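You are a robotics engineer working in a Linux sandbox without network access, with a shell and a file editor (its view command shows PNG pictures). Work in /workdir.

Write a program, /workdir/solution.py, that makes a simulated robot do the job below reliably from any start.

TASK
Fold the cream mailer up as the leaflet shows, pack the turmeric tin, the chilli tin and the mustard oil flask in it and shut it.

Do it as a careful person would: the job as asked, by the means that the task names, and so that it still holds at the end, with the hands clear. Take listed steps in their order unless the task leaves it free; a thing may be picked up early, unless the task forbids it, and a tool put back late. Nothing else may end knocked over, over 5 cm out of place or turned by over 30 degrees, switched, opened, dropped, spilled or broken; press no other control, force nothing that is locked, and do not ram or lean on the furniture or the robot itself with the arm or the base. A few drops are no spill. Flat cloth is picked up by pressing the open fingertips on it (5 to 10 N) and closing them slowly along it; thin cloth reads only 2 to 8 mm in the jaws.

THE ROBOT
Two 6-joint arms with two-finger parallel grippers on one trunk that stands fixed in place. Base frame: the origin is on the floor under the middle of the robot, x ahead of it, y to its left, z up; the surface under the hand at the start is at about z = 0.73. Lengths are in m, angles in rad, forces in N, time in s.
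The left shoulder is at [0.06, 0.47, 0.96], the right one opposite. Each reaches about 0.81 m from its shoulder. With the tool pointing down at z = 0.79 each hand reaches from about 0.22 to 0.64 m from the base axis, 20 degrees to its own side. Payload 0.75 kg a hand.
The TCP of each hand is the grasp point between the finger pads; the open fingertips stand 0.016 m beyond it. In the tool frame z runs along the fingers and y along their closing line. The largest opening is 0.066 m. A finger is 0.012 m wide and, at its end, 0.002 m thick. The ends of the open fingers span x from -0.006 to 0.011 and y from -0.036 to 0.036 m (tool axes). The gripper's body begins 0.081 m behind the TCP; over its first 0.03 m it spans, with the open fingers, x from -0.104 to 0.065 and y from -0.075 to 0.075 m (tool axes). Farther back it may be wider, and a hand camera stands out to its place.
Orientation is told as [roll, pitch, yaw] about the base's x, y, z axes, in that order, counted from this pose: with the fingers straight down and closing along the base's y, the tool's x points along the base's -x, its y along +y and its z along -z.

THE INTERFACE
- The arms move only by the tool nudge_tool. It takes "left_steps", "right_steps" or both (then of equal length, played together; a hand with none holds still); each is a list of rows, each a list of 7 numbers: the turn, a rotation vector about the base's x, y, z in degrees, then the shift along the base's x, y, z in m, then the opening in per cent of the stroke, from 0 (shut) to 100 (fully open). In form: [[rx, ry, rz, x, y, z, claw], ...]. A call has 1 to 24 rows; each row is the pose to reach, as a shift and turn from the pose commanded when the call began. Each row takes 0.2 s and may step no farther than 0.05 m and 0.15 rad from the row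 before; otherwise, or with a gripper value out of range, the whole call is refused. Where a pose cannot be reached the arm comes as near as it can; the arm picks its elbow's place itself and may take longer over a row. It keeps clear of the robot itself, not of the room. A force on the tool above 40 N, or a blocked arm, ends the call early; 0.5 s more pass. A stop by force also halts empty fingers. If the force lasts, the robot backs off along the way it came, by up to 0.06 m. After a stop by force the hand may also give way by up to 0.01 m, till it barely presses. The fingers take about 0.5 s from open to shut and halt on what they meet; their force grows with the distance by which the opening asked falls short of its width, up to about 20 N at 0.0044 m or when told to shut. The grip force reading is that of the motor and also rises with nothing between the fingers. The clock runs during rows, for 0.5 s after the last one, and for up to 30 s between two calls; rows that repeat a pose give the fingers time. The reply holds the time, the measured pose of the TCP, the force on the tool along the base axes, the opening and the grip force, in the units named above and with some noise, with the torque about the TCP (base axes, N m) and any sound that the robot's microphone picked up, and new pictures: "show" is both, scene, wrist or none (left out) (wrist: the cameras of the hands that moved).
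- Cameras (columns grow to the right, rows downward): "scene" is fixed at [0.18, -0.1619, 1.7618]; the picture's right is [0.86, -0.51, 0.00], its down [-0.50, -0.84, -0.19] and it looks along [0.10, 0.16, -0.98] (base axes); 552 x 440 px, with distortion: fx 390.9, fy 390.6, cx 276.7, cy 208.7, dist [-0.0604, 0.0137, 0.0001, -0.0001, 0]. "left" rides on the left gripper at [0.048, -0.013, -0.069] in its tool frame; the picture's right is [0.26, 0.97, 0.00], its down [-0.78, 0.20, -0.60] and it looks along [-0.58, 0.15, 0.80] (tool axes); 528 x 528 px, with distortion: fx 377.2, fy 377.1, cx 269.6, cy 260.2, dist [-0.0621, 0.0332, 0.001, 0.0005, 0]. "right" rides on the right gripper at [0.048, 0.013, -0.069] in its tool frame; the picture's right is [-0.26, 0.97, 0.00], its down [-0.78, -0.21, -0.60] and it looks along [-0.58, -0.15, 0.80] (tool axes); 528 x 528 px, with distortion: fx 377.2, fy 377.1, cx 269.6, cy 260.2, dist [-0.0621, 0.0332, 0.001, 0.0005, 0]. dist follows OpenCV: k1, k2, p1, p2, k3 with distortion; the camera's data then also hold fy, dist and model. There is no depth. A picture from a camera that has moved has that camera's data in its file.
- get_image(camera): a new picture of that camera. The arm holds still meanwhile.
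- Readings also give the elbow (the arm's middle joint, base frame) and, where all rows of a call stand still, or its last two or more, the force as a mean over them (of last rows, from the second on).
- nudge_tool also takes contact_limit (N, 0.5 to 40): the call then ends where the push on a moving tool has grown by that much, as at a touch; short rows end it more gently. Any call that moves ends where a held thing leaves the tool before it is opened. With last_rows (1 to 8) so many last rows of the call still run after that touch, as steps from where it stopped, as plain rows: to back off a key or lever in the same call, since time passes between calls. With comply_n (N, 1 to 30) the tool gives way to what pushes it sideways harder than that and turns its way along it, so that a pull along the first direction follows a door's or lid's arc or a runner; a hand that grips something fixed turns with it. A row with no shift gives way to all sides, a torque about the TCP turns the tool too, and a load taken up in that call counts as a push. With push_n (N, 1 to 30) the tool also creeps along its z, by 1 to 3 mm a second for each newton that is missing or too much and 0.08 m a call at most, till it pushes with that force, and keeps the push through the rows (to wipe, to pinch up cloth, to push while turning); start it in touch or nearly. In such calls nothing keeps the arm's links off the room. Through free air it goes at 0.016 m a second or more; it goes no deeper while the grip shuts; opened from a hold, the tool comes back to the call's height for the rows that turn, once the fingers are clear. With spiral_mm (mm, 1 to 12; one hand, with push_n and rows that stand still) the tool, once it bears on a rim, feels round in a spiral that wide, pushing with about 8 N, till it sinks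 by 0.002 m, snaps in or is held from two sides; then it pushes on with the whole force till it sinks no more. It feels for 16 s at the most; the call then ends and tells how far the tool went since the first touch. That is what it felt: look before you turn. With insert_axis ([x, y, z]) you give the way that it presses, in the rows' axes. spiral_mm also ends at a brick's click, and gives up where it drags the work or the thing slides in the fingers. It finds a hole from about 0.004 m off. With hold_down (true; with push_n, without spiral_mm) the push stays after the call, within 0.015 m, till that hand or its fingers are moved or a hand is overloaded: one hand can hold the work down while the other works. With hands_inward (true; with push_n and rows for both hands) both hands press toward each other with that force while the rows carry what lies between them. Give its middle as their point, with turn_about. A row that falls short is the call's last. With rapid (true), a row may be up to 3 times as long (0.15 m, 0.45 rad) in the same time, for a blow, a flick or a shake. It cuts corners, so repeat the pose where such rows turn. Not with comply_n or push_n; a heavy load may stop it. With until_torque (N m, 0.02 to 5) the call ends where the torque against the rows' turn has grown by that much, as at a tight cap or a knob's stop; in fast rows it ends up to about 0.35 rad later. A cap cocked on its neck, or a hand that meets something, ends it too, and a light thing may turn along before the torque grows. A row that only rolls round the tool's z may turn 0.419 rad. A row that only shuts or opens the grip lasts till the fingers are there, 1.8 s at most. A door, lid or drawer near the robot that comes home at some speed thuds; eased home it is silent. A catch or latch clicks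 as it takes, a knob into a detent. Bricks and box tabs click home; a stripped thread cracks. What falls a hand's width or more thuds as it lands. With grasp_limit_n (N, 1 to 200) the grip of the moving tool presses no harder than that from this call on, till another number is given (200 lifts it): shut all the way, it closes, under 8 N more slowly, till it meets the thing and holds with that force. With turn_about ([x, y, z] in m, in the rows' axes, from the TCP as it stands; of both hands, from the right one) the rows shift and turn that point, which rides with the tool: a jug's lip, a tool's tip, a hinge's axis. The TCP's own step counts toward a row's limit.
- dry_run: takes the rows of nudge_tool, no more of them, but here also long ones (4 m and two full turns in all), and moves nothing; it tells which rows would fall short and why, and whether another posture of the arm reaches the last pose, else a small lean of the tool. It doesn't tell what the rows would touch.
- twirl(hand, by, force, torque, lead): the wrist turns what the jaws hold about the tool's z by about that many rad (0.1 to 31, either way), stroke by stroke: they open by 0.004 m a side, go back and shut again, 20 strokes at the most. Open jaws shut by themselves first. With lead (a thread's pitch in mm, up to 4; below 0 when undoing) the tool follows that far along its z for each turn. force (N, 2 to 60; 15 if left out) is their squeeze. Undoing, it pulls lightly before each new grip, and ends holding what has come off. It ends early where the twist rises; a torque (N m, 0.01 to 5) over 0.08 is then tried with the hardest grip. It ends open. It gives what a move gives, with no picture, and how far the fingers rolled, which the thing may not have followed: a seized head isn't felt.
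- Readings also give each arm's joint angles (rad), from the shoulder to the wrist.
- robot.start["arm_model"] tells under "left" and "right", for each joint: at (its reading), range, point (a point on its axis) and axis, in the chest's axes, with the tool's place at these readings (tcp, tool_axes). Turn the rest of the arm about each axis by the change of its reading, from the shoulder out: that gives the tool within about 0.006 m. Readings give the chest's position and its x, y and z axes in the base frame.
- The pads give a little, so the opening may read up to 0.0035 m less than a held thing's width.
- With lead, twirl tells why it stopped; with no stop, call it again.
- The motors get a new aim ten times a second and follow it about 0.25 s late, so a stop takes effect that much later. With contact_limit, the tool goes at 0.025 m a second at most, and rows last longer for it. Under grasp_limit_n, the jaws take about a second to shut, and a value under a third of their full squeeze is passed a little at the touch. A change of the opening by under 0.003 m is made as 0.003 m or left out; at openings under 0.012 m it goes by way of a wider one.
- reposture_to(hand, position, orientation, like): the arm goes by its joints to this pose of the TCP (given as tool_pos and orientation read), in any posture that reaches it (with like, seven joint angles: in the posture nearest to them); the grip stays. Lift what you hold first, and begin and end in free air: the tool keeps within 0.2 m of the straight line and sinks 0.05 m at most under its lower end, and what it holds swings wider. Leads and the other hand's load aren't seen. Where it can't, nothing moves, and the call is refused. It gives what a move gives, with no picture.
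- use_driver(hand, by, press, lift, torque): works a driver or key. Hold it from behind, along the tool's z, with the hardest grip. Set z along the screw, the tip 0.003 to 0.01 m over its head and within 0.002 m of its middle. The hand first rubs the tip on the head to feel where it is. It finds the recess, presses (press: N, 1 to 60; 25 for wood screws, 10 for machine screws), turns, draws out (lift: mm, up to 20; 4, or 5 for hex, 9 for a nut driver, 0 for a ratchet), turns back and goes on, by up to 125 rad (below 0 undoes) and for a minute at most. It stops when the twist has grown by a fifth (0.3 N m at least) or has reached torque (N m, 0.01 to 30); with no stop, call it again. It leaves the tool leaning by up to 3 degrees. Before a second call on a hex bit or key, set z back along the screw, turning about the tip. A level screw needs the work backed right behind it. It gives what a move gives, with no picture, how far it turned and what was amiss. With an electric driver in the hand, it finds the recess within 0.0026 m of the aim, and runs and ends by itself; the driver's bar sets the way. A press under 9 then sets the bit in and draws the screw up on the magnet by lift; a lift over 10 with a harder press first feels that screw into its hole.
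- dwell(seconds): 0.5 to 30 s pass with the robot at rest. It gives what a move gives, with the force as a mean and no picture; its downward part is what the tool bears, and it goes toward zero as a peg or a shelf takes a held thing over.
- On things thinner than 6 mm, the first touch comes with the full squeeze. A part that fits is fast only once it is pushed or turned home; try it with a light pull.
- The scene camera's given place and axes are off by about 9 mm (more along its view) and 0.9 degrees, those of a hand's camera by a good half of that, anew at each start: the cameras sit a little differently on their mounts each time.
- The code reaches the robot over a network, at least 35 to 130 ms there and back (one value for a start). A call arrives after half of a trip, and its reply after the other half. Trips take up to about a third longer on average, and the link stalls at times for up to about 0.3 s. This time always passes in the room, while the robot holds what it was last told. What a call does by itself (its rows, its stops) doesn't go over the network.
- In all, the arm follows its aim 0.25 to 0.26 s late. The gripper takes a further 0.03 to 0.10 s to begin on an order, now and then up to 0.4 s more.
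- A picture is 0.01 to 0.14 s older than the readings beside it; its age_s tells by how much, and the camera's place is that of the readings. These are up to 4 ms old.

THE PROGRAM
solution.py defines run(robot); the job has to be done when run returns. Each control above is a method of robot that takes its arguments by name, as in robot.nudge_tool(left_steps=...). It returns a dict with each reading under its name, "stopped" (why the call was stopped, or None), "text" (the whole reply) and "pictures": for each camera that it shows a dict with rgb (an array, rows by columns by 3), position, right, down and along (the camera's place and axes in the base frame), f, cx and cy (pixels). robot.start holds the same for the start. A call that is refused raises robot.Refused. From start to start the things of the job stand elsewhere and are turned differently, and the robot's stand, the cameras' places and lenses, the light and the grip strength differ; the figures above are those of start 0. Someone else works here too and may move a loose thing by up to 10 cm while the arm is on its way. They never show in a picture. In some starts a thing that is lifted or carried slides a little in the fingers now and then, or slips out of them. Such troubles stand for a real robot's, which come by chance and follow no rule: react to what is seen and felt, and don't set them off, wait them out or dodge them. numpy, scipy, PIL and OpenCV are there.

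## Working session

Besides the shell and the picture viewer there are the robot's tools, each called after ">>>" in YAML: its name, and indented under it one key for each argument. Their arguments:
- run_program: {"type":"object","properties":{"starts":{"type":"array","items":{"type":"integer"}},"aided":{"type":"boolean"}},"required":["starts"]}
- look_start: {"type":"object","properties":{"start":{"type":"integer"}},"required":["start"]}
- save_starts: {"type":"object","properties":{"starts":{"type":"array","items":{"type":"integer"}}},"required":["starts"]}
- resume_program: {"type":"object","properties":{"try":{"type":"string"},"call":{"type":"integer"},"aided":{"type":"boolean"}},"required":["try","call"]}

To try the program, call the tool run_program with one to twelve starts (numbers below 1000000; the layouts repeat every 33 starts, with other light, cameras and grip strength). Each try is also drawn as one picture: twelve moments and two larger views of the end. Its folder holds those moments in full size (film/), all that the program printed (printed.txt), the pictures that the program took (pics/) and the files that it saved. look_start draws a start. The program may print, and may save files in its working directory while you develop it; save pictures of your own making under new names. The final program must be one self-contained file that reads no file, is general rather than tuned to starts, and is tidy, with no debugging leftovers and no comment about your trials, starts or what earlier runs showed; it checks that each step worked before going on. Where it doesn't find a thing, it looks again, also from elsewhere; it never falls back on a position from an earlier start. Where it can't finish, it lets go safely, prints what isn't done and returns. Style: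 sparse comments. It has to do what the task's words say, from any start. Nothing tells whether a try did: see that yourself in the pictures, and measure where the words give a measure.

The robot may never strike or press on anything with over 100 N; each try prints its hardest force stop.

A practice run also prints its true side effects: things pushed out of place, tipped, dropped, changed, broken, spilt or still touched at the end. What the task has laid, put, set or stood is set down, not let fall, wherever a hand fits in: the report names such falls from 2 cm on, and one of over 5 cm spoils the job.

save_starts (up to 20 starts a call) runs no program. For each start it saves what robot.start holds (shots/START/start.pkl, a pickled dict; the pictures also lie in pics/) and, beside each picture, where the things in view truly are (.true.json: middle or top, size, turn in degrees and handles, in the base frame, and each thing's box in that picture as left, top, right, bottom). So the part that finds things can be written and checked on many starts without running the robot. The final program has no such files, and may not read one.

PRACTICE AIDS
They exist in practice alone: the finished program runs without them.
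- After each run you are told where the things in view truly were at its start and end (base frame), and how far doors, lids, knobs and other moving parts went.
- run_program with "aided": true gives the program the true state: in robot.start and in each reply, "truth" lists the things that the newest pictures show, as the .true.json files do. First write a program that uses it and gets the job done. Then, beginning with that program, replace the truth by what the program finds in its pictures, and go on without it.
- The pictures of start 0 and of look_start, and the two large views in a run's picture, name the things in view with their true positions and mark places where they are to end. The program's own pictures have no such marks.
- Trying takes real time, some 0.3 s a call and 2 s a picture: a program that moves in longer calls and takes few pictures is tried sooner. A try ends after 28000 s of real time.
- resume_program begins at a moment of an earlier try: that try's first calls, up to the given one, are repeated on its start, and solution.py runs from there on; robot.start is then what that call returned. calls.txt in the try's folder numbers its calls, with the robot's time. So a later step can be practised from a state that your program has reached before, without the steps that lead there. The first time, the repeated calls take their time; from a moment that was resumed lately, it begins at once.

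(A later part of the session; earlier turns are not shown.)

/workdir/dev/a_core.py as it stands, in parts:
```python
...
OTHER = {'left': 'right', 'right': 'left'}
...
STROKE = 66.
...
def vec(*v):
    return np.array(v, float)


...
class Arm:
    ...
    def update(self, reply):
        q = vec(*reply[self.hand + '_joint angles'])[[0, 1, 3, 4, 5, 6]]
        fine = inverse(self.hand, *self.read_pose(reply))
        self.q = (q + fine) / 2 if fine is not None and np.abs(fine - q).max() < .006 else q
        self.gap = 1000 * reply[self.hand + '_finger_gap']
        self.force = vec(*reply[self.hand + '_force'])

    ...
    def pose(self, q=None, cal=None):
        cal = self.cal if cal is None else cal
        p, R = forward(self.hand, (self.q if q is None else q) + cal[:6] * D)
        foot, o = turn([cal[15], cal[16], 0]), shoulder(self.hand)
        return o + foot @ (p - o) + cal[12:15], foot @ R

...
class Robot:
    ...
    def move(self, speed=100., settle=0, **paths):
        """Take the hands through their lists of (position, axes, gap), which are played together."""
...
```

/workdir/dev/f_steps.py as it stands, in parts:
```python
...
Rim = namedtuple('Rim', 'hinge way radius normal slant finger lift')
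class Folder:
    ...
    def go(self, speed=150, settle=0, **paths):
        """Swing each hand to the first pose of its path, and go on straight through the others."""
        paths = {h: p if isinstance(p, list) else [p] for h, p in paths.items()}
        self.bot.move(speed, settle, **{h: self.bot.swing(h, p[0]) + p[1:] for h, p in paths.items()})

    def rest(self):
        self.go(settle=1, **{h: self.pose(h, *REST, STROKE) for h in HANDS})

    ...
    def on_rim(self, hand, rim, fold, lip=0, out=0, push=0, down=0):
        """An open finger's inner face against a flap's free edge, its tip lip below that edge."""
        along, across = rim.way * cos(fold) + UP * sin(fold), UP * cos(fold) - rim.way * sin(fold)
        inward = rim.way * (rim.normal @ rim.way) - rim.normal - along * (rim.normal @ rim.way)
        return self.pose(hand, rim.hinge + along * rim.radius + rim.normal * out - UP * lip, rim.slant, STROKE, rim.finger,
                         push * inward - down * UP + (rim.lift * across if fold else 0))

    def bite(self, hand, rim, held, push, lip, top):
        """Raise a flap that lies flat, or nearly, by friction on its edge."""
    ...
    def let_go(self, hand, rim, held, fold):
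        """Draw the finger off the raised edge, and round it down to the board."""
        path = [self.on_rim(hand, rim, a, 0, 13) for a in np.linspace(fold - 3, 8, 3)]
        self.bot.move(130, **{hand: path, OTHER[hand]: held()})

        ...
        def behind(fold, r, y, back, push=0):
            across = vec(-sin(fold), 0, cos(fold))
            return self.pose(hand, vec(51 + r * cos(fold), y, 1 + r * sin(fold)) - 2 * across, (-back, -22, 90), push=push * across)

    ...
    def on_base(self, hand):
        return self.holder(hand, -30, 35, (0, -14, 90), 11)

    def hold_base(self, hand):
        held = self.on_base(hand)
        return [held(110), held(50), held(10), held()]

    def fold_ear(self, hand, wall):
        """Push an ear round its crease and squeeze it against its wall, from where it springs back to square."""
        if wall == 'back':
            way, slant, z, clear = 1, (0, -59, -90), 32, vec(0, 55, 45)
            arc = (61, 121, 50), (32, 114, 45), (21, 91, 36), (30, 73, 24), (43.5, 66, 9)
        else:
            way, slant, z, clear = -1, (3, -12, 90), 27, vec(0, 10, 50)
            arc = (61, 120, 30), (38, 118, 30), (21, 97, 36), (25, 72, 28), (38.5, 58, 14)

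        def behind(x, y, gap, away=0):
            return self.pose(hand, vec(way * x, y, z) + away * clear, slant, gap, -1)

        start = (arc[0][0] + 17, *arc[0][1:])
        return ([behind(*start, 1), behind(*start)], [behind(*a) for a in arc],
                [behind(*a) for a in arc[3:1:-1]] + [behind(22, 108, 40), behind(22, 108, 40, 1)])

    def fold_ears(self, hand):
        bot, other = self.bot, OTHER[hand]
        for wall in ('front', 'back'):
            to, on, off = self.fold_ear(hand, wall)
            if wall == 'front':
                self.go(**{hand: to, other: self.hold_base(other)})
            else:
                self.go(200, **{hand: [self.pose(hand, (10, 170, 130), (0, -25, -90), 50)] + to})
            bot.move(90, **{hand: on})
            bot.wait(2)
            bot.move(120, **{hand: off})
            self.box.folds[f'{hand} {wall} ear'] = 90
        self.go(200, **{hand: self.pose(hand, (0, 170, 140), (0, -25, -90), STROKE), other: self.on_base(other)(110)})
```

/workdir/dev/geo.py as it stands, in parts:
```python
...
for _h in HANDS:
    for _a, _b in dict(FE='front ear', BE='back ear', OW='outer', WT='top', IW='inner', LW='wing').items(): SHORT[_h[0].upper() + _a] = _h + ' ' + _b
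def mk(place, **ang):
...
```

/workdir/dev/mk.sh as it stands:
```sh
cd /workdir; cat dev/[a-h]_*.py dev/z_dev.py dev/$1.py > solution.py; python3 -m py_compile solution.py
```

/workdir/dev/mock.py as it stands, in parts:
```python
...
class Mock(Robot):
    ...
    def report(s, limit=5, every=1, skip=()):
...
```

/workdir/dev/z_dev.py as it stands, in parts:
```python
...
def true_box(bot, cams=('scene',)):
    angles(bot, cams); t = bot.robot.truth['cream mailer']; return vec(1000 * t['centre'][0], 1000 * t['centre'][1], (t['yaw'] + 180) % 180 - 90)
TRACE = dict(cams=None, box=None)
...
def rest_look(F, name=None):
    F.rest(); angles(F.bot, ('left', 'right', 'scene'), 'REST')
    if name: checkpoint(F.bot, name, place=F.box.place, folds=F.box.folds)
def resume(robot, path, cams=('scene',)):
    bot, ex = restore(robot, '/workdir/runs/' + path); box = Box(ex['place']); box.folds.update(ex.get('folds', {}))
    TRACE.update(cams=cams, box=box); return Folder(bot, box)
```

```bash
cd /workdir; python3 - <<'E'
s=open('dev/f_steps.py').read()
s=s.replace("(30, 73, 24), (43.5, 66, 9)","(31, 73, 26), (46, 66, 9)")
s+='''
    def raise_side(self, hand):
        bot, other = self.bot, OTHER[hand]
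        rim = Rim(vec(-24, 91, 0), vec(0, 1, 0), 107.4, vec(0, 1, 0), (0, -2, -180), -1, 1)
        held = self.on_base(other)
        self.go(200, **{hand: [self.on_rim(hand, rim, 0, -110, 7), self.on_rim(hand, rim, 0, -40, 7)], other: self.hold_base(other)})
        self.bite(hand, rim, held, 3.5, 0, 35)
        self.let_go(hand, rim, held, 35)
        self.bite(hand, rim, held, 1.5, 10, 92)
        bot.move(130, **{hand: [self.on_rim(hand, rim, a, 9, out) for a, out in ((70, 0), (50, 4), (35, 12))]})
        self.box.folds[f'{hand} outer'] = 43

    def roll_side(self, hand):
        bot, other = self.bot, OTHER[hand]

        def inner(y, z, gap=STROKE, lean=-8, push=0):
            return self.pose(hand, (-22, y, z), (0, lean, -180), gap, 1, (0, push, 0))

        self.go(200, **{hand: [inner(188, 110), inner(186, 48)], other: self.hold_base(other)})
        bot.move(110, **{hand: [inner(163, 62), inner(130, 82), inner(96, 91)]})
        bot.move(80, **{hand: [inner(72, 91), inner(55, 78), inner(48, 55, 56)]})
        bot.move(60, **{hand: [inner(51, 33, 43)]})
        bot.move(60, **{hand: [inner(65, 19, 28, -4)]})
        bot.move(40, 2, **{hand: [inner(76, 16, 16.5, 0)]})
        bot.move(30, 3, **{hand: [inner(88.5, 16, 0, 0)]})
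        print(bot.heard)
        bot.move(60, 2, **{hand: [inner(76, 16, 25, 0)]})
        bot.move(150, **{hand: [inner(76, 110, 25, 0)], other: self.on_base(other)(110)})
'''
open('dev/f_steps.py','w').write(s)
E
cat > dev/e9.py <<'E'
def run(robot):
    F = resume(robot, '035_start0/ck_d.pkl', ['right'])
    F.box.place = true_box(F.bot)
    F.raise_side('right'); F.roll_side('right'); rest_look(F, 'e')
E
cat > /tmp/p3.py <<'E'
for f in ('lib','geo','mock'): exec(open(f'/workdir/dev/{f}.py').read())
for pl in ((335,-20,0),(335,-120,0)):
  print(pl)
  box=mk(pl,FW=87,BW=85,LFE=90,RFE=90,LBE=90,RBE=90); bot=Mock(box); F=Folder(bot,box)
  F.rest(); bot.log=[]
  for h in ('right','left'):
    F.raise_side(h); F.roll_side(h); F.rest(); bot.report(skip=[f'{h} {k}' for k in ('outer','inner','top','front ear','back ear')])
    box.folds.update({f'{h} {k}':90 for k in ('outer','inner','top')})
E
python3 /tmp/p3.py; sh dev/mk.sh e9
```

```text
(335, -20, 0)

2 raise_side (34) q5 0.66 q6 2.51 -0 L:f+1/front@19
3 bite (4) q5 0.61 q6 2.44 -0 L:f+1/front@0
4 bite (3) q5 0.62 q6 2.44 -0 L:f+1/front@0
5 bite (4) q5 0.62 q6 2.44 -0 L:f+1/front@0
6 let_go (3) q5 0.64 q6 2.44 -0 L:f+1/front@0
7 bite (2) q5 0.61 q6 2.44 -0 L:f+1/front@0
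8 bite (2) q5 0.62 q6 2.44 -0 L:f+1/front@0
9 bite (8) q5 0.62 q6 2.44 -0 L:f+1/front@0; 12 L:cam/R:f-1@7
10 raise_side (6) q5 0.66 q6 2.44 -0 L:f+1/front@0
11 roll_side (9) q5 0.59 q6 2.62 -0 L:f+1/front@8
12 roll_side (6) q5 0.62 q6 2.58 -0 L:f+1/front@0
13 roll_side (6) q5 0.66 q6 2.44 -0 L:f+1/front@0
14 roll_side (2) q5 0.66 q6 2.44 -0 L:f+1/front@0; 10 L:cam/R:rail@1
15 roll_side (2) q5 0.66 q6 2.44 -0 L:f+1/front@0; 7 L:cam/R:rail@1
16 roll_side (2) q5 0.66 q6 2.44 -0 L:f+1/front@0; 6 L:cam/R:rail@1
17 roll_side (2) q5 0.66 q6 2.44 -0 L:f+1/front@0; 8 L:cam/R:rail@0
18 roll_side (1) q5 0.66 q6 2.44 -0 L:f+1/front@0; 11 L:cam/R:rail@0
19 roll_side (4) q5 0.72 q6 2.51 9 L:cam/R:rail@2
time 48.7 calls 20

21 raise_side (34) q5 0.58 q6 2.44 -0 R:f-1/front@19
22 bite (4) q5 0.58 q6 2.35 -0 R:f-1/front@0
23 bite (3) q5 0.58 q6 2.35 -0 R:f-1/front@0
24 bite (4) q5 0.58 q6 2.35 -0 R:f-1/front@0
25 let_go (3) q5 0.58 q6 2.35 -0 R:f-1/front@0
26 bite (2) q5 0.58 q6 2.35 -0 R:f-1/front@0
27 bite (2) q5 0.58 q6 2.35 -0 R:f-1/front@0
28 bite (8) q5 0.58 q6 2.35 -0 R:f-1/front@0; 12 L:f+1/R:cam@7
29 raise_side (6) q5 0.58 q6 2.35 -0 R:f-1/front@0
30 roll_side (9) q5 0.58 q6 2.51 -0 R:f-1/front@8
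31 roll_side (6) q5 0.58 q6 2.47 -0 R:f-1/front@0
32 roll_side (6) q5 0.58 q6 2.35 -0 R:f-1/front@0
33 roll_side (2) q5 0.58 q6 2.35 -0 R:f-1/front@0; 10 L:rail/R:cam@1
34 roll_side (2) q5 0.58 q6 2.35 -0 R:f-1/front@0; 7 L:rail/R:cam@1
35 roll_side (2) q5 0.58 q6 2.35 -0 R:f-1/front@0; 6 L:rail/R:cam@1
36 roll_side (2) q5 0.58 q6 2.35 -0 R:f-1/front@0; 8 L:rail/R:cam@0
37 roll_side (1) q5 0.58 q6 2.35 -0 R:f-1/front@0; 11 L:rail/R:cam@0
38 roll_side (4) q5 0.65 q6 2.44 9 L:rail/R:cam@2
time 95.3 calls 39
(335, -120, 0)

2 raise_side (34) q5 0.61 q6 2.65 -0 L:f+1/front@19
3 bite (4) q5 0.48 q6 2.62 -0 L:f+1/front@0
4 bite (3) q5 0.48 q6 2.62 -0 L:f+1/front@0
5 bite (4) q5 0.49 q6 2.62 -0 L:f+1/front@0
6 let_go (3) q5 0.52 q6 2.62 -0 L:f+1/front@0
7 bite (2) q5 0.48 q6 2.62 -0 L:f+1/front@0
8 bite (2) q5 0.48 q6 2.62 -0 L:f+1/front@0
9 bite (8) q5 0.49 q6 2.62 -0 L:f+1/front@0; 12 L:cam/R:f-1@7
10 raise_side (6) q5 0.67 q6 2.62 -0 L:f+1/front@0
11 roll_side (9) q5 0.55 q6 2.97 -0 L:f+1/front@8
12 roll_side (6) q5 0.58 q6 2.91 -0 L:f+1/front@0
13 roll_side (6) q5 0.65 q6 2.62 -0 L:f+1/front@0
14 roll_side (2) q5 0.59 q6 2.62 -0 L:f+1/front@0; 10 L:cam/R:rail@1
15 roll_side (2) q5 0.60 q6 2.62 -0 L:f+1/front@0; 7 L:cam/R:rail@1
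16 roll_side (2) q5 0.64 q6 2.62 -0 L:f+1/front@0; 6 L:cam/R:rail@1
17 roll_side (2) q5 0.66 q6 2.62 -0 L:f+1/front@0; 8 L:cam/R:rail@0
18 roll_side (1) q5 0.66 q6 2.62 -0 L:f+1/front@0; 11 L:cam/R:rail@0
19 roll_side (4) q5 0.73 q6 2.65 9 L:cam/R:rail@2
time 50.3 calls 20

21 raise_side (31) q5 0.45 q6 2.22 -0 R:f-1/front@16
22 bite (4) q5 0.45 q6 2.13 -0 R:f-1/front@0
23 bite (3) q5 0.45 q6 2.12 -0 R:f-1/front@0
24 bite (4) q5 0.45 q6 2.12 -0 R:f-1/front@0
25 let_go (3) q5 0.45 q6 2.13 -0 R:f-1/front@0
26 bite (2) q5 0.45 q6 2.13 -0 R:f-1/front@0
27 bite (2) q5 0.45 q6 2.12 -0 R:f-1/front@0
28 bite (8) q5 0.45 q6 2.12 -0 R:f-1/front@0; 12 L:f+1/R:cam@7
29 raise_side (6) q5 0.45 q6 2.11 -0 R:f-1/front@0
30 roll_side (9) q5 0.45 q6 2.29 -0 R:f-1/front@8
31 roll_side (6) q5 0.45 q6 2.26 -0 R:f-1/front@0
32 roll_side (6) q5 0.45 q6 2.12 -0 R:f-1/front@0
33 roll_side (2) q5 0.45 q6 2.08 -0 R:f-1/front@0; 10 L:rail/R:cam@1
34 roll_side (2) q5 0.45 q6 2.06 -0 R:f-1/front@0; 7 L:rail/R:cam@1
35 roll_side (2) q5 0.45 q6 2.04 -0 R:f-1/front@0; 6 L:rail/R:cam@1
36 roll_side (2) q5 0.45 q6 2.04 -0 R:f-1/front@0; 8 L:rail/R:cam@0
37 roll_side (1) q5 0.45 q6 2.04 -0 R:f-1/front@0; 11 L:rail/R:cam@0
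38 roll_side (4) q5 0.52 q6 2.22 9 L:rail/R:cam@2
time 98.4 calls 39
```

```bash
cd /workdir; sed -i 's/self.holder(hand, -30, 35, /self.holder(hand, -30, 41, /' dev/f_steps.py; cat > dev/e9.py <<'E'
def run(robot):
    F = resume(robot, '032_start0/ck_c.pkl', ['scene'])
    F.box.place = true_box(F.bot); F.box.folds.update(front=87.3, back=83)
    F.fold_ears('right'); TRACE['cams'] = None
    F.fold_ears('left'); rest_look(F, 'd')
    F.box.place = true_box(F.bot); TRACE['cams'] = ['right', 'scene']
    F.raise_side('right'); F.roll_side('right'); rest_look(F, 'e')
E
sh dev/mk.sh e9
```

```text
(no output)
```

>>> resume_program:
  try: "032_start0"
  call: 82
  aided: true

```text
start 0: the program crashed; ended at 130 s after 5 calls; force stops 1, the hardest at 52 N; side effects: kit box is still touched; kit box right front ear is still touched; picture: runs/036_start0/film.png
truly, at the start (base frame, m): cream mailer middle [0.348, -0.02, 0.743], turned -90.0 degrees; turmeric tin middle [0.337, 0.279, 0.755], turned 24.0 degrees; cream mailer inside top [0.352, -0.02, 0.744], turned -90.0 degrees; chilli tin middle [0.468, 0.283, 0.755], turned 62.0 degrees; mustard oil flask middle [0.382, -0.343, 0.752], turned 34.0 degrees; cream mailer left inner wall middle [0.348, 0.153, 0.743], turned to -0.0 degrees (shut 90.0, open 0.0); cream mailer left wall top middle [0.348, 0.125, 0.743], turned to -0.0 degrees (shut 90.0, open 0.0); cream mailer left outer wall middle [0.348, 0.097, 0.743], turned to 0.0 degrees (shut 90.0, open 0.0); cream mailer right outer wall middle [0.348, -0.137, 0.743], turned to 0.0 degrees (shut 90.0, open 0.0); cream mailer left front ear middle [0.273, 0.09, 0.743], turned to -0.0 degrees (shut 90.0, open 0.0); cream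 mailer right wall top middle [0.348, -0.165, 0.743], turned to -0.0 degrees (shut 90.0, open 0.0); cream mailer right front ear middle [0.273, -0.13, 0.743], turned to -0.0 degrees (shut 90.0, open 0.0); cream mailer right inner wall middle [0.348, -0.193, 0.743], turned to -0.0 degrees (shut 90.0, open 0.0); cream mailer right back ear middle [0.423, -0.13, 0.743], turned to 0.0 degrees (shut 90.0, open 0.0); cream mailer left back ear middle [0.423, 0.09, 0.743], turned to 0.0 degrees (shut 90.0, open 0.0); cream mailer front wall middle [0.271, -0.02, 0.743], turned to 0.0 degrees (shut 90.0, open 0.0)
truly, at the end (base frame, m): cream mailer middle [0.337, -0.015, 0.743], turned -89.0 degrees; turmeric tin middle [0.337, 0.279, 0.755], turned 24.0 degrees; cream mailer inside top [0.341, -0.015, 0.744], turned -89.0 degrees; chilli tin middle [0.468, 0.283, 0.755], turned 62.0 degrees; mustard oil flask middle [0.382, -0.343, 0.752], turned 34.0 degrees; cream mailer right front ear middle [0.309, -0.103, 0.768], turned to 93.1 degrees (shut 90.0, open 0.0); cream mailer front wall middle [0.285, -0.016, 0.769], turned to 87.7 degrees (shut 90.0, open 0.0); cream mailer right outer wall middle [0.34, -0.132, 0.743], turned to 0.3 degrees (shut 90.0, open 0.0); cream mailer left front ear middle [0.28, 0.094, 0.767], turned to -9.4 degrees (shut 90.0, open 0.0); cream mailer right wall top middle [0.34, -0.16, 0.743], turned to 0.0 degrees (shut 90.0, open 0.0); cream mailer left outer wall middle [0.335, 0.102, 0.743], turned to 0.2 degrees (shut 90.0, open 0.0); cream mailer right inner wall middle [0.341, -0.188, 0.743], turned to 0.0 degrees (shut 90.0, open 0.0); cream mailer back wall middle [0.392, -0.014, 0.769], turned to 82.2 degrees (shut 90.0, open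 0.0); cream mailer right back ear middle [0.394, -0.125, 0.767], turned to -1.0 degrees (shut 90.0, open 0.0); cream mailer left wall top middle [0.335, 0.13, 0.743], turned to -0.1 degrees (shut 90.0, open 0.0); cream mailer left back ear middle [0.39, 0.096, 0.767], turned to -1.0 degrees (shut 90.0, open 0.0)
truly, parts that move: cream mailer left inner wall turns from 90 (shut) to 0 (open) degrees: -0 at the start, -0 to 0.2 on the way, 0.2 at the end; cream mailer left wall top turns from 90 (shut) to 0 (open) degrees: -0 at the start, -0.1 to -0 on the way, -0.1 at the end; cream mailer left outer wall turns from 90 (shut) to 0 (open) degrees: 0 at the start, 0 to 0.2 on the way, 0.2 at the end; cream mailer right outer wall turns from 90 (shut) to 0 (open) degrees: 0 at the start, 0 to 0.3 on the way, 0.3 at the end; cream mailer left front ear turns from 90 (shut) to 0 (open) degrees: -0 at the start, -9.4 to -0 on the way, -9.4 at the end; cream mailer right wall top turns from 90 (shut) to 0 (open) degrees: -0 at the start, -0 to -0 on the way, 0 at the end; cream mailer right front ear turns from 90 (shut) to 0 (open) degrees: -0 at the start, -9.4 to 93.4 on the way, 93.1 at the end; cream mailer right inner wall turns from 90 (shut) to 0 (open) degrees: -0 at the start, -0 to -0 on the way, 0 at the end
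 [83] box [0.334, -0.018, 0.743] -90.0 0 {'LBE': -1.0, 'LFE': -9.4, 'LLW': 0.9, 'RBE': -1.0, 'RFE': -9.4, 'RLW': 1.0}
fold_ears t128 L [-32,44,4] g0 F[-3,6,20] R [-77,120,28] g30 F[-1,-3,1]  [85] box [0.334, -0.019, 0.743] -90.0 0 {'BW': 82.9, 'FW': 86.7, 'LBE': -1.0, 'LFE': -9.4, 'RFE': -9.4}
  NOTE 86 nudge_tool ['stops so far: 1, the hardest at 52 N', 'stopped in row 8 (right hand): the force on the tool passed its limit at 52 N (the readings are from after the stop); the commanded pose is now the measured one']
fold_ears t130 L [-30,47,4] g0 F[0,6,8] R [-33,92,23] g15 F[2,3,-1]  [87] box [0.337, -0.015, 0.743] -89.0 0 {'BW': 82.2, 'FW': 87.7, 'LBE': -1.0, 'LFE': -9.4, 'RBE': -1.0, 'RFE': 93.2}
Traceback (most recent call last):
  File "solution.py", line 862, in run
    F.fold_ears('right'); TRACE['cams'] = None
    ~~~~~~~~~~~^^^^^^^^^
  File "solution.py", line 752, in fold_ears
    bot.move(90, **{hand: on})
    ~~~~~~~~^^^^^^^^^^^^^^^^^^
  File "solution.py", line 849, in _m
    try: _move(self, *a, **k)
         ~~~~~^^^^^^^^^^^^^^^
  File "solution.py", line 434, in move
    self.play(orders[i:i + 24])
    ~~~~~~~~~^^^^^^^^^^^^^^^^^^
  File "solution.py", line 447, in play
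    raise Trouble(f"a move ended early: {self.reply['stopped'] or short[0]}")
<run_path>.Trouble: a move ended early: stopped in row 8 (right hand): the force on the tool passed its limit at 52 N (the readings are from after the stop); the commanded pose is now the measured one
```

```bash
cd /workdir; cat $(ls -d runs/* | tail -1)/printed.txt | head -32 | cut -c1-260
```

```text
 [83] box [0.334, -0.018, 0.743] -90.0 0 {'LBE': -1.0, 'LFE': -9.4, 'LLW': 0.9, 'RBE': -1.0, 'RFE': -9.4, 'RLW': 1.0}
fold_ears t128 L [-32,44,4] g0 F[-3,6,20] R [-77,120,28] g30 F[-1,-3,1]  [85] box [0.334, -0.019, 0.743] -90.0 0 {'BW': 82.9, 'FW': 86.7, 'LBE': -1.0, 'LFE': -9.4, 'RFE': -9.4}
  NOTE 86 nudge_tool ['stops so far: 1, the hardest at 52 N', 'stopped in row 8 (right hand): the force on the tool passed its limit at 52 N (the readings are from after the stop); the commanded pose is now the measured one']
fold_ears t130 L [-30,47,4] g0 F[0,6,8] R [-33,92,23] g15 F[2,3,-1]  [87] box [0.337, -0.015, 0.743] -89.0 0 {'BW': 82.2, 'FW': 87.7, 'LBE': -1.0, 'LFE': -9.4, 'RBE': -1.0, 'RFE': 93.2}
Traceback (most recent call last):
  File "solution.py", line 862, in run
    F.fold_ears('right'); TRACE['cams'] = None
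    ~~~~~~~~~~~^^^^^^^^^
  File "solution.py", line 752, in fold_ears
    bot.move(90, **{hand: on})
    ~~~~~~~~^^^^^^^^^^^^^^^^^^
  File "solution.py", line 849, in _m
    try: _move(self, *a, **k)
         ~~~~~^^^^^^^^^^^^^^^
  File "solution.py", line 434, in move
    self.play(orders[i:i + 24])
    ~~~~~~~~~^^^^^^^^^^^^^^^^^^
  File "solution.py", line 447, in play
    raise Trouble(f"a move ended early: {self.reply['stopped'] or short[0]}")
<run_path>.Trouble: a move ended early: stopped in row 8 (right hand): the force on the tool passed its limit at 52 N (the readings are from after the stop); the commanded pose is now the measured one
```

```bash
cd /workdir; python3 - <<'E'
s=open('dev/f_steps.py').read()
s=s.replace("(61, 121, 50), (32, 114, 45), (21, 91, 36), (31, 73, 26), (46, 66, 9)","(61, 121, 64), (32, 114, 64), (21, 91, 64), (26, 74, 64), (32, 66, 58), (46, 66, 9)")
s=s.replace("(61, 120, 30), (38, 118, 30), (21, 97, 36), (25, 72, 28), (38.5, 58, 14)","(61, 120, 30), (38, 118, 40), (21, 97, 52), (21, 76, 52), (26, 62, 46), (38.5, 58, 14)")
s=s.replace("[behind(*a) for a in arc[3:1:-1]] + [behind(22, 108, 40), behind(22, 108, 40, 1)]","[behind(*a) for a in arc[4:1:-1]] + [behind(22, 108, 55), behind(22, 108, 55, 1)]")
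s=s.replace("(0, -25, -90), 50)] + to","(0, -25, -90), 64)] + to")
open('dev/f_steps.py','w').write(s)
E
sh dev/mk.sh e9
```

```text
(no output)
```

>>> resume_program:
  try: "032_start0"
  call: 82
  aided: true

```text
start 0: the program ran to its end; ended at 236 s after 97 calls; force stops 0; side effects: none; picture: runs/037_start0/film.png
truly, at the start (base frame, m): cream mailer middle [0.348, -0.02, 0.743], turned -90.0 degrees; turmeric tin middle [0.337, 0.279, 0.755], turned 24.0 degrees; cream mailer inside top [0.352, -0.02, 0.744], turned -90.0 degrees; chilli tin middle [0.468, 0.283, 0.755], turned 62.0 degrees; mustard oil flask middle [0.382, -0.343, 0.752], turned 34.0 degrees; cream mailer left inner wall middle [0.348, 0.153, 0.743], turned to -0.0 degrees (shut 90.0, open 0.0); cream mailer left wall top middle [0.348, 0.125, 0.743], turned to -0.0 degrees (shut 90.0, open 0.0); cream mailer left outer wall middle [0.348, 0.097, 0.743], turned to 0.0 degrees (shut 90.0, open 0.0); cream mailer right outer wall middle [0.348, -0.137, 0.743], turned to 0.0 degrees (shut 90.0, open 0.0); cream mailer left front ear middle [0.273, 0.09, 0.743], turned to -0.0 degrees (shut 90.0, open 0.0); cream mailer right wall top middle [0.348, -0.165, 0.743], turned to -0.0 degrees (shut 90.0, open 0.0); cream mailer right front ear middle [0.273, -0.13, 0.743], turned to -0.0 degrees (shut 90.0, open 0.0); cream mailer right inner wall middle [0.348, -0.193, 0.743], turned to -0.0 degrees (shut 90.0, open 0.0); cream mailer right back ear middle [0.423, -0.13, 0.743], turned to 0.0 degrees (shut 90.0, open 0.0); cream mailer left back ear middle [0.423, 0.09, 0.743], turned to 0.0 degrees (shut 90.0, open 0.0); cream mailer front wall middle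 [0.271, -0.02, 0.743], turned to 0.0 degrees (shut 90.0, open 0.0)
truly, at the end (base frame, m): cream mailer middle [0.335, -0.015, 0.743], turned -91.0 degrees; turmeric tin middle [0.337, 0.279, 0.755], turned 24.0 degrees; cream mailer inside top [0.339, -0.015, 0.744], turned -91.0 degrees; chilli tin middle [0.468, 0.283, 0.755], turned 62.0 degrees; mustard oil flask middle [0.382, -0.343, 0.752], turned 34.0 degrees; cream mailer left lid wing middle [0.406, 0.086, 0.845], turned to 1.2 degrees (shut 90.0, open 0.0); cream mailer right lid wing middle [0.404, -0.118, 0.845], turned to 1.3 degrees (shut 90.0, open 0.0); cream mailer left front ear middle [0.302, 0.074, 0.771], turned to 89.8 degrees (shut 90.0, open 0.0); cream mailer right front ear middle [0.3, -0.104, 0.771], turned to 89.0 degrees (shut 90.0, open 0.0); cream mailer left back ear middle [0.37, 0.071, 0.771], turned to 94.5 degrees (shut 90.0, open 0.0); cream mailer right back ear middle [0.368, -0.103, 0.771], turned to 93.2 degrees (shut 90.0, open 0.0); cream mailer tuck flap middle [0.419, -0.016, 0.914], turned to 0.0 degrees (shut 90.0, open 0.0); cream mailer left wall top middle [0.336, 0.13, 0.743], turned to -0.1 degrees (shut 90.0, open 0.0); cream mailer right wall top middle [0.333, -0.16, 0.743], turned to -0.3 degrees (shut 90.0, open 0.0); cream mailer right inner wall middle [0.332, -0.188, 0.743], turned to -0.4 degrees (shut 90.0, open 0.0); cream mailer left outer wall middle [0.336, 0.102, 0.743], turned to 0.0 degrees (shut 90.0, open 0.0)
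truly, parts that move: cream mailer left inner wall turns from 90 (shut) to 0 (open) degrees: -0 at the start, -0 to 0.2 on the way, 0.1 at the end; cream mailer left wall top turns from 90 (shut) to 0 (open) degrees: -0 at the start, -0.1 to -0 on the way, -0.1 at the end; cream mailer left outer wall turns from 90 (shut) to 0 (open) degrees: 0 at the start, 0 to 0.1 on the way, 0 at the end; cream mailer right outer wall turns from 90 (shut) to 0 (open) degrees: 0 at the start, 0 to 0.6 on the way, 0.4 at the end; cream mailer left front ear turns from 90 (shut) to 0 (open) degrees: -0 at the start, -9.4 to 161.1 on the way, 89.8 at the end; cream mailer right wall top turns from 90 (shut) to 0 (open) degrees: -0 at the start, -0.6 to -0 on the way, -0.3 at the end; cream mailer right front ear turns from 90 (shut) to 0 (open) degrees: -0 at the start, -9.4 to 160.3 on the way, 89 at the end; cream mailer right inner wall turns from 90 (shut) to 0 (open) degrees: -0 at the start, -0.6 to -0 on the way, -0.4 at the end
 [0.337, -0.02, 0.743] -91.0 0 {'BW': 79.1, 'FW': 79.5, 'LBE': 94.6, 'LFE': 89.9, 'RBE': 93.3, 'RFE': 89.3}
bite t209 L [-32,41,4] g0 F[0,-3,18] R [-24,88,99] g66 F[-3,-4,0]  [144] box [0.337, -0.02, 0.743] -91.0 0 {'BW': 79.1, 'FW': 79.5, 'LBE': 94.6, 'LFE': 89.9, 'L': 0.9, 'RBE': 93.3, 'RFE': 89.3, 'RLW': 1.3}
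raise_side t210 L [-32,41,4] g0 F[-1,-3,18] R [-24,188,53] g66 F[2,4,-3]  [147] box [0.337, -0.02, 0.743] -91.0 0 {'BW': 79.1, 'FW': 79.5, 'LBE': 94.6, 'LFE': 89.8, 'RBE': 93.3, 'RFE': 89.3, 'RIW': -0.6, 'ROW': 0.6, 'RWT': -0.6}
roll_side t213 L [-31,45,4] g0 F[-3,6,26] R [-22,185,46] g66 F[1,0,2]  [150] box [0.336, -0.017, 0.743] -91.0 0 {'BW': 79.0, 'FW': 79.5, 'LBE': 94.5, 'LFE': 89.8}
roll_side t215 L [-31,45,3] g0 F[-3,4,24] R [-21,98,90] g66 F[-2,-3,-1]  [153] box [0.336, -0.017, 0.743] -91.0 0 {'BW': 78.9, 'FW': 79.5, 'LBE': 94.5, 'LFE': 89.8, 'RBE': 93.2, 'RFE': 89.3, 'RLW': 1.3}
roll_side t217 L [-31,45,3] g0 F[-3,4,23] R [-22,48,57] g56 F[-1,-4,1]  [156] box [0.336, -0.017, 0.743] -91.0 0 {'BW': 78.9, 'FW': 79.5, 'LBE': 94.5, 'LFE': 89.8, 'RBE': 93.2, 'RFE': 89.3, 'RLW': 1.3}
roll_side t218 L [-31,44,4] g0 F[-2,3,22] R [-22,50,34] g44 F[-2,-4,1]  [159] box [0.336, -0.017, 0.743] -91.0 0 {'BW': 78.9, 'FW': 79.5, 'LBE': 94.5, 'LFE': 89.8, 'RBE': 93.2, 'RFE': 89.3}
roll_side t219 L [-31,44,4] g0 F[-2,3,23] R [-21,65,20] g28 F[-3,-3,0]  [162] box [0.336, -0.017, 0.743] -91.0 0 {'BW': 78.9, 'FW': 79.6, 'LBE': 94.5, 'LFE': 89.8, 'RBE': 93.2, 'RFE': 89.4}
roll_side t221 L [-30,44,4] g0 F[-2,4,22] R [-21,76,17] g17 F[-1,-3,1]  [165] box [0.336, -0.017, 0.743] -91.0 0 {'BW': 78.9, 'FW': 79.6, 'LBE': 94.5, 'LFE': 89.8, 'RBE': 93.2, 'RFE': 89.4}
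roll_side t222 L [-30,44,4] g0 F[-2,2,22] R [-20,86,17] g1 F[3,5,0]  [168] box [0.336, -0.017, 0.743] -91.0 0 {'BW': 78.9, 'FW': 79.6, 'LBE': 94.5, 'LFE': 89.8, 'RBE': 93.2, 'RFE': 89.0}

roll_side t224 L [-30,44,4] g0 F[-2,2,21] R [-21,74,17] g25 F[-1,-1,0]  [171] box [0.336, -0.018, 0.743] -91.0 0 {'BW': 78.9, 'FW': 79.6, 'LBE': 94.5, 'LFE': 89.8, 'RBE': 93.2, 'RFE': 89.0}
roll_side t226 L [-27,42,109] g0 F[-1,0,-2] R [-21,76,107] g25 F[0,0,-3]  [174] box [0.335, -0.015, 0.743] -91.0 0 {'BW': 78.7, 'FW': 79.6, 'LBE': 94.5, 'LFE': 89.8, 'LLW': 1.2, 'RBE': 93.2, 'RFE': 89.0, 'RLW': 1.3}
rest t236 L [-20,136,169] g66 F[2,-1,-1] R [-19,135,168] g66 F[3,2,-1] [176]
REST [179] box [0.335, -0.015, 0.743] -91.0 0 {'LBE': 94.5, 'LFE': 89.8, 'LLW': 1.2, 'RBE': 93.2, 'RFE': 89.0, 'RLW': 1.3}
checkpoint e at call 179
```

```bash
cd /workdir; cat $(ls -d runs/* | tail -1)/printed.txt | head -26 | cut -c1-260
```

```text
 [83] box [0.334, -0.018, 0.743] -90.0 0 {'LBE': -1.0, 'LFE': -9.4, 'LLW': 0.9, 'RBE': -1.0, 'RFE': -9.4, 'RLW': 1.0}
fold_ears t128 L [-32,44,4] g0 F[-4,9,24] R [-78,119,28] g30 F[-1,-3,1]  [85] box [0.334, -0.019, 0.743] -90.0 0 {'BW': 82.9, 'FW': 86.6, 'LBE': -1.0, 'LFE': -9.4, 'RFE': -9.4}
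fold_ears t130 L [-32,44,4] g0 F[-3,7,22] R [-40,60,26] g15 F[-4,-8,0]  [87] box [0.335, -0.019, 0.743] -90.0 0 {'BW': 82.9, 'FW': 86.7, 'LBE': -1.0, 'LFE': -9.4, 'RBE': -1.0, 'RFE': 159.5}
fold_ears t133 L [-31,43,4] g0 F[-3,7,21] R [-39,59,27] g14 F[-4,-5,1]  [89] box [0.335, -0.019, 0.743] -90.0 0 {'BW': 82.9, 'FW': 86.8, 'LBE': -1.0, 'LFE': -9.4, 'RBE': -1.0, 'RFE': 160.3}
fold_ears t135 L [-31,43,4] g0 F[-3,6,21] R [-22,118,76] g55 F[2,4,-2]  [91] box [0.335, -0.019, 0.743] -90.0 0 {'BW': 82.9, 'FW': 81.6, 'LBE': -1.0, 'LFE': -9.4, 'RFE': 89.4, 'RLW': 1.0}
fold_ears t142 L [-31,43,4] g0 F[-2,4,21] R [79,123,33] g64 F[-3,-2,2]  [94] box [0.335, -0.019, 0.743] -90.0 0 {'BW': 82.8, 'FW': 81.6, 'LBE': -1.0, 'LFE': -9.4, 'RBE': -1.0, 'RLW': 1.0}
fold_ears t145 L [-31,43,4] g0 F[0,4,20] R [47,67,32] g9 F[3,2,-3]  [96] box [0.335, -0.019, 0.743] -90.0 0 {'BW': 84.9, 'FW': 81.6, 'LFE': -9.4, 'L': 1.1, 'RBE': 166.5, 'RFE': 89.4, 'RLW': 1.4}
fold_ears t147 L [-31,43,4] g0 F[-2,5,21] R [47,67,32] g9 F[3,2,-4]  [98] box [0.335, -0.019, 0.743] -90.0 0 {'BW': 85.5, 'FW': 81.6, 'LFE': -9.4, 'L': 1.1, 'RBE': 166.3, 'RFE': 89.4, 'RLW': 1.4}
fold_ears t149 L [-31,43,4] g0 F[-1,4,21] R [23,164,76] g55 F[3,0,-3]  [100] box [0.335, -0.019, 0.743] -90.0 0 {'BW': 80.0, 'FW': 81.6, 'LBE': -1.0, 'LFE': -9.4, 'RBE': 93.4, 'RLW': 1.4}
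fold_ears t152 L [-31,43,112] g0 F[0,0,-3] R [0,171,139] g66 F[4,2,0]  [102] box [0.335, -0.018, 0.743] -90.0 0 {'BW': 79.9, 'FW': 81.6, 'LBE': -1.0, 'LFE': -9.4, 'LLW': 0.8, 'L': 1.1, 'RFE': 89.4, 'RLW': 1.4}
REST [118] box [0.336, -0.019, 0.743] -91.0 0 {'LBE': 94.6, 'LFE': 89.9, 'LLW': 1.3, 'RBE': 93.3, 'RFE': 89.3, 'RLW': 1.3}
checkpoint d at call 118
 [119] box [0.336, -0.019, 0.743] -91.0 0 {'LBE': 94.6, 'LFE': 89.9, 'LLW': 1.3, 'RBE': 93.3, 'RFE': 89.3, 'RLW': 1.3}
raise_side t198 L [-32,42,4] g0 F[-1,4,20] R [-24,203,41] g66 F[1,1,2]  [123] box [0.336, -0.019, 0.743] -91.0 0 {'BW': 79.1, 'FW': 79.5, 'LBE': 94.6, 'LFE': 89.9, 'RBE': 93.3, 'RFE': 89.3}
bite t200 L [-32,42,4] g0 F[-1,3,20] R [-24,204,0] g66 F[1,-2,11]  [126] box [0.336, -0.019, 0.743] -91.0 0 {'BW': 79.1, 'FW': 79.5, 'LBE': 94.6, 'LFE': 89.9, 'RBE': 93.3, 'RFE': 89.3}
bite t201 L [-32,42,4] g0 F[-3,8,13] R [-24,197,1] g66 F[-1,-8,1]  [129] box [0.336, -0.019, 0.743] -91.0 0 {'BW': 79.1, 'FW': 79.5, 'LBE': 94.6, 'LFE': 89.9, 'RBE': 93.3, 'RFE': 89.3}
bite t203 L [-32,41,4] g0 F[-2,6,8] R [-26,174,63] g66 F[0,-1,-3]  [132] box [0.337, -0.02, 0.743] -91.0 0 {'BW': 79.1, 'FW': 79.5, 'LBE': 94.6, 'LFE': 89.9, 'RBE': 93.3, 'RFE': 89.3, 'RIW': -0.6, 'ROW': 0.6, 'RWT': -0.6}
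let_go t204 L [-32,41,4] g0 F[0,-1,18] R [-24,209,16] g66 F[-2,0,2]  [135] box [0.337, -0.02, 0.743] -91.0 0 {'BW': 79.1, 'FW': 79.5, 'LBE': 94.6, 'LFE': 89.9, 'RBE': 93.3, 'RFE': 89.3, 'RIW': -0.6, 'ROW': 0.6, 'RWT': -0.6}
bite t205 L [-31,41,4] g0 F[-1,-1,17] R [-25,204,1] g66 F[-2,-5,6]  [138] box [0.337, -0.02, 0.743] -91.0 0 {'BW': 79.1, 'FW': 79.5, 'LBE': 94.6, 'LFE': 89.9, 'RBE': 93.3, 'RFE': 89.3}
bite t206 L [-31,41,4] g0 F[-2,4,17] R [-24,198,1] g66 F[-2,-5,2]  [141] box [0.337, -0.02, 0.743] -91.0 0 {'BW': 79.1, 'FW': 79.5, 'LBE': 94.6, 'LFE': 89.9, 'RBE': 93.3, 'RFE': 89.3}
bite t209 L [-32,41,4] g0 F[0,-3,18] R [-24,88,99] g66 F[-3,-4,0]  [144] box [0.337, -0.02, 0.743] -91.0 0 {'BW': 79.1, 'FW': 79.5, 'LBE': 94.6, 'LFE': 89.9, 'L': 0.9, 'RBE': 93.3, 'RFE': 89.3, 'RLW': 1.3}
raise_side t210 L [-32,41,4] g0 F[-1,-3,18] R [-24,188,53] g66 F[2,4,-3]  [147] box [0.337, -0.02, 0.743] -91.0 0 {'BW': 79.1, 'FW': 79.5, 'LBE': 94.6, 'LFE': 89.8, 'RBE': 93.3, 'RFE': 89.3, 'RIW': -0.6, 'ROW': 0.6, 'RWT': -0.6}
roll_side t213 L [-31,45,4] g0 F[-3,6,26] R [-22,185,46] g66 F[1,0,2]  [150] box [0.336, -0.017, 0.743] -91.0 0 {'BW': 79.0, 'FW': 79.5, 'LBE': 94.5, 'LFE': 89.8}
roll_side t215 L [-31,45,3] g0 F[-3,4,24] R [-21,98,90] g66 F[-2,-3,-1]  [153] box [0.336, -0.017, 0.743] -91.0 0 {'BW': 78.9, 'FW': 79.5, 'LBE': 94.5, 'LFE': 89.8, 'RBE': 93.2, 'RFE': 89.3, 'RLW': 1.3}
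roll_side t217 L [-31,45,3] g0 F[-3,4,23] R [-22,48,57] g56 F[-1,-4,1]  [156] box [0.336, -0.017, 0.743] -91.0 0 {'BW': 78.9, 'FW': 79.5, 'LBE': 94.5, 'LFE': 89.8, 'RBE': 93.2, 'RFE': 89.3, 'RLW': 1.3}
roll_side t218 L [-31,44,4] g0 F[-2,3,22] R [-22,50,34] g44 F[-2,-4,1]  [159] box [0.336, -0.017, 0.743] -91.0 0 {'BW': 78.9, 'FW': 79.5, 'LBE': 94.5, 'LFE': 89.8, 'RBE': 93.2, 'RFE': 89.3}
```

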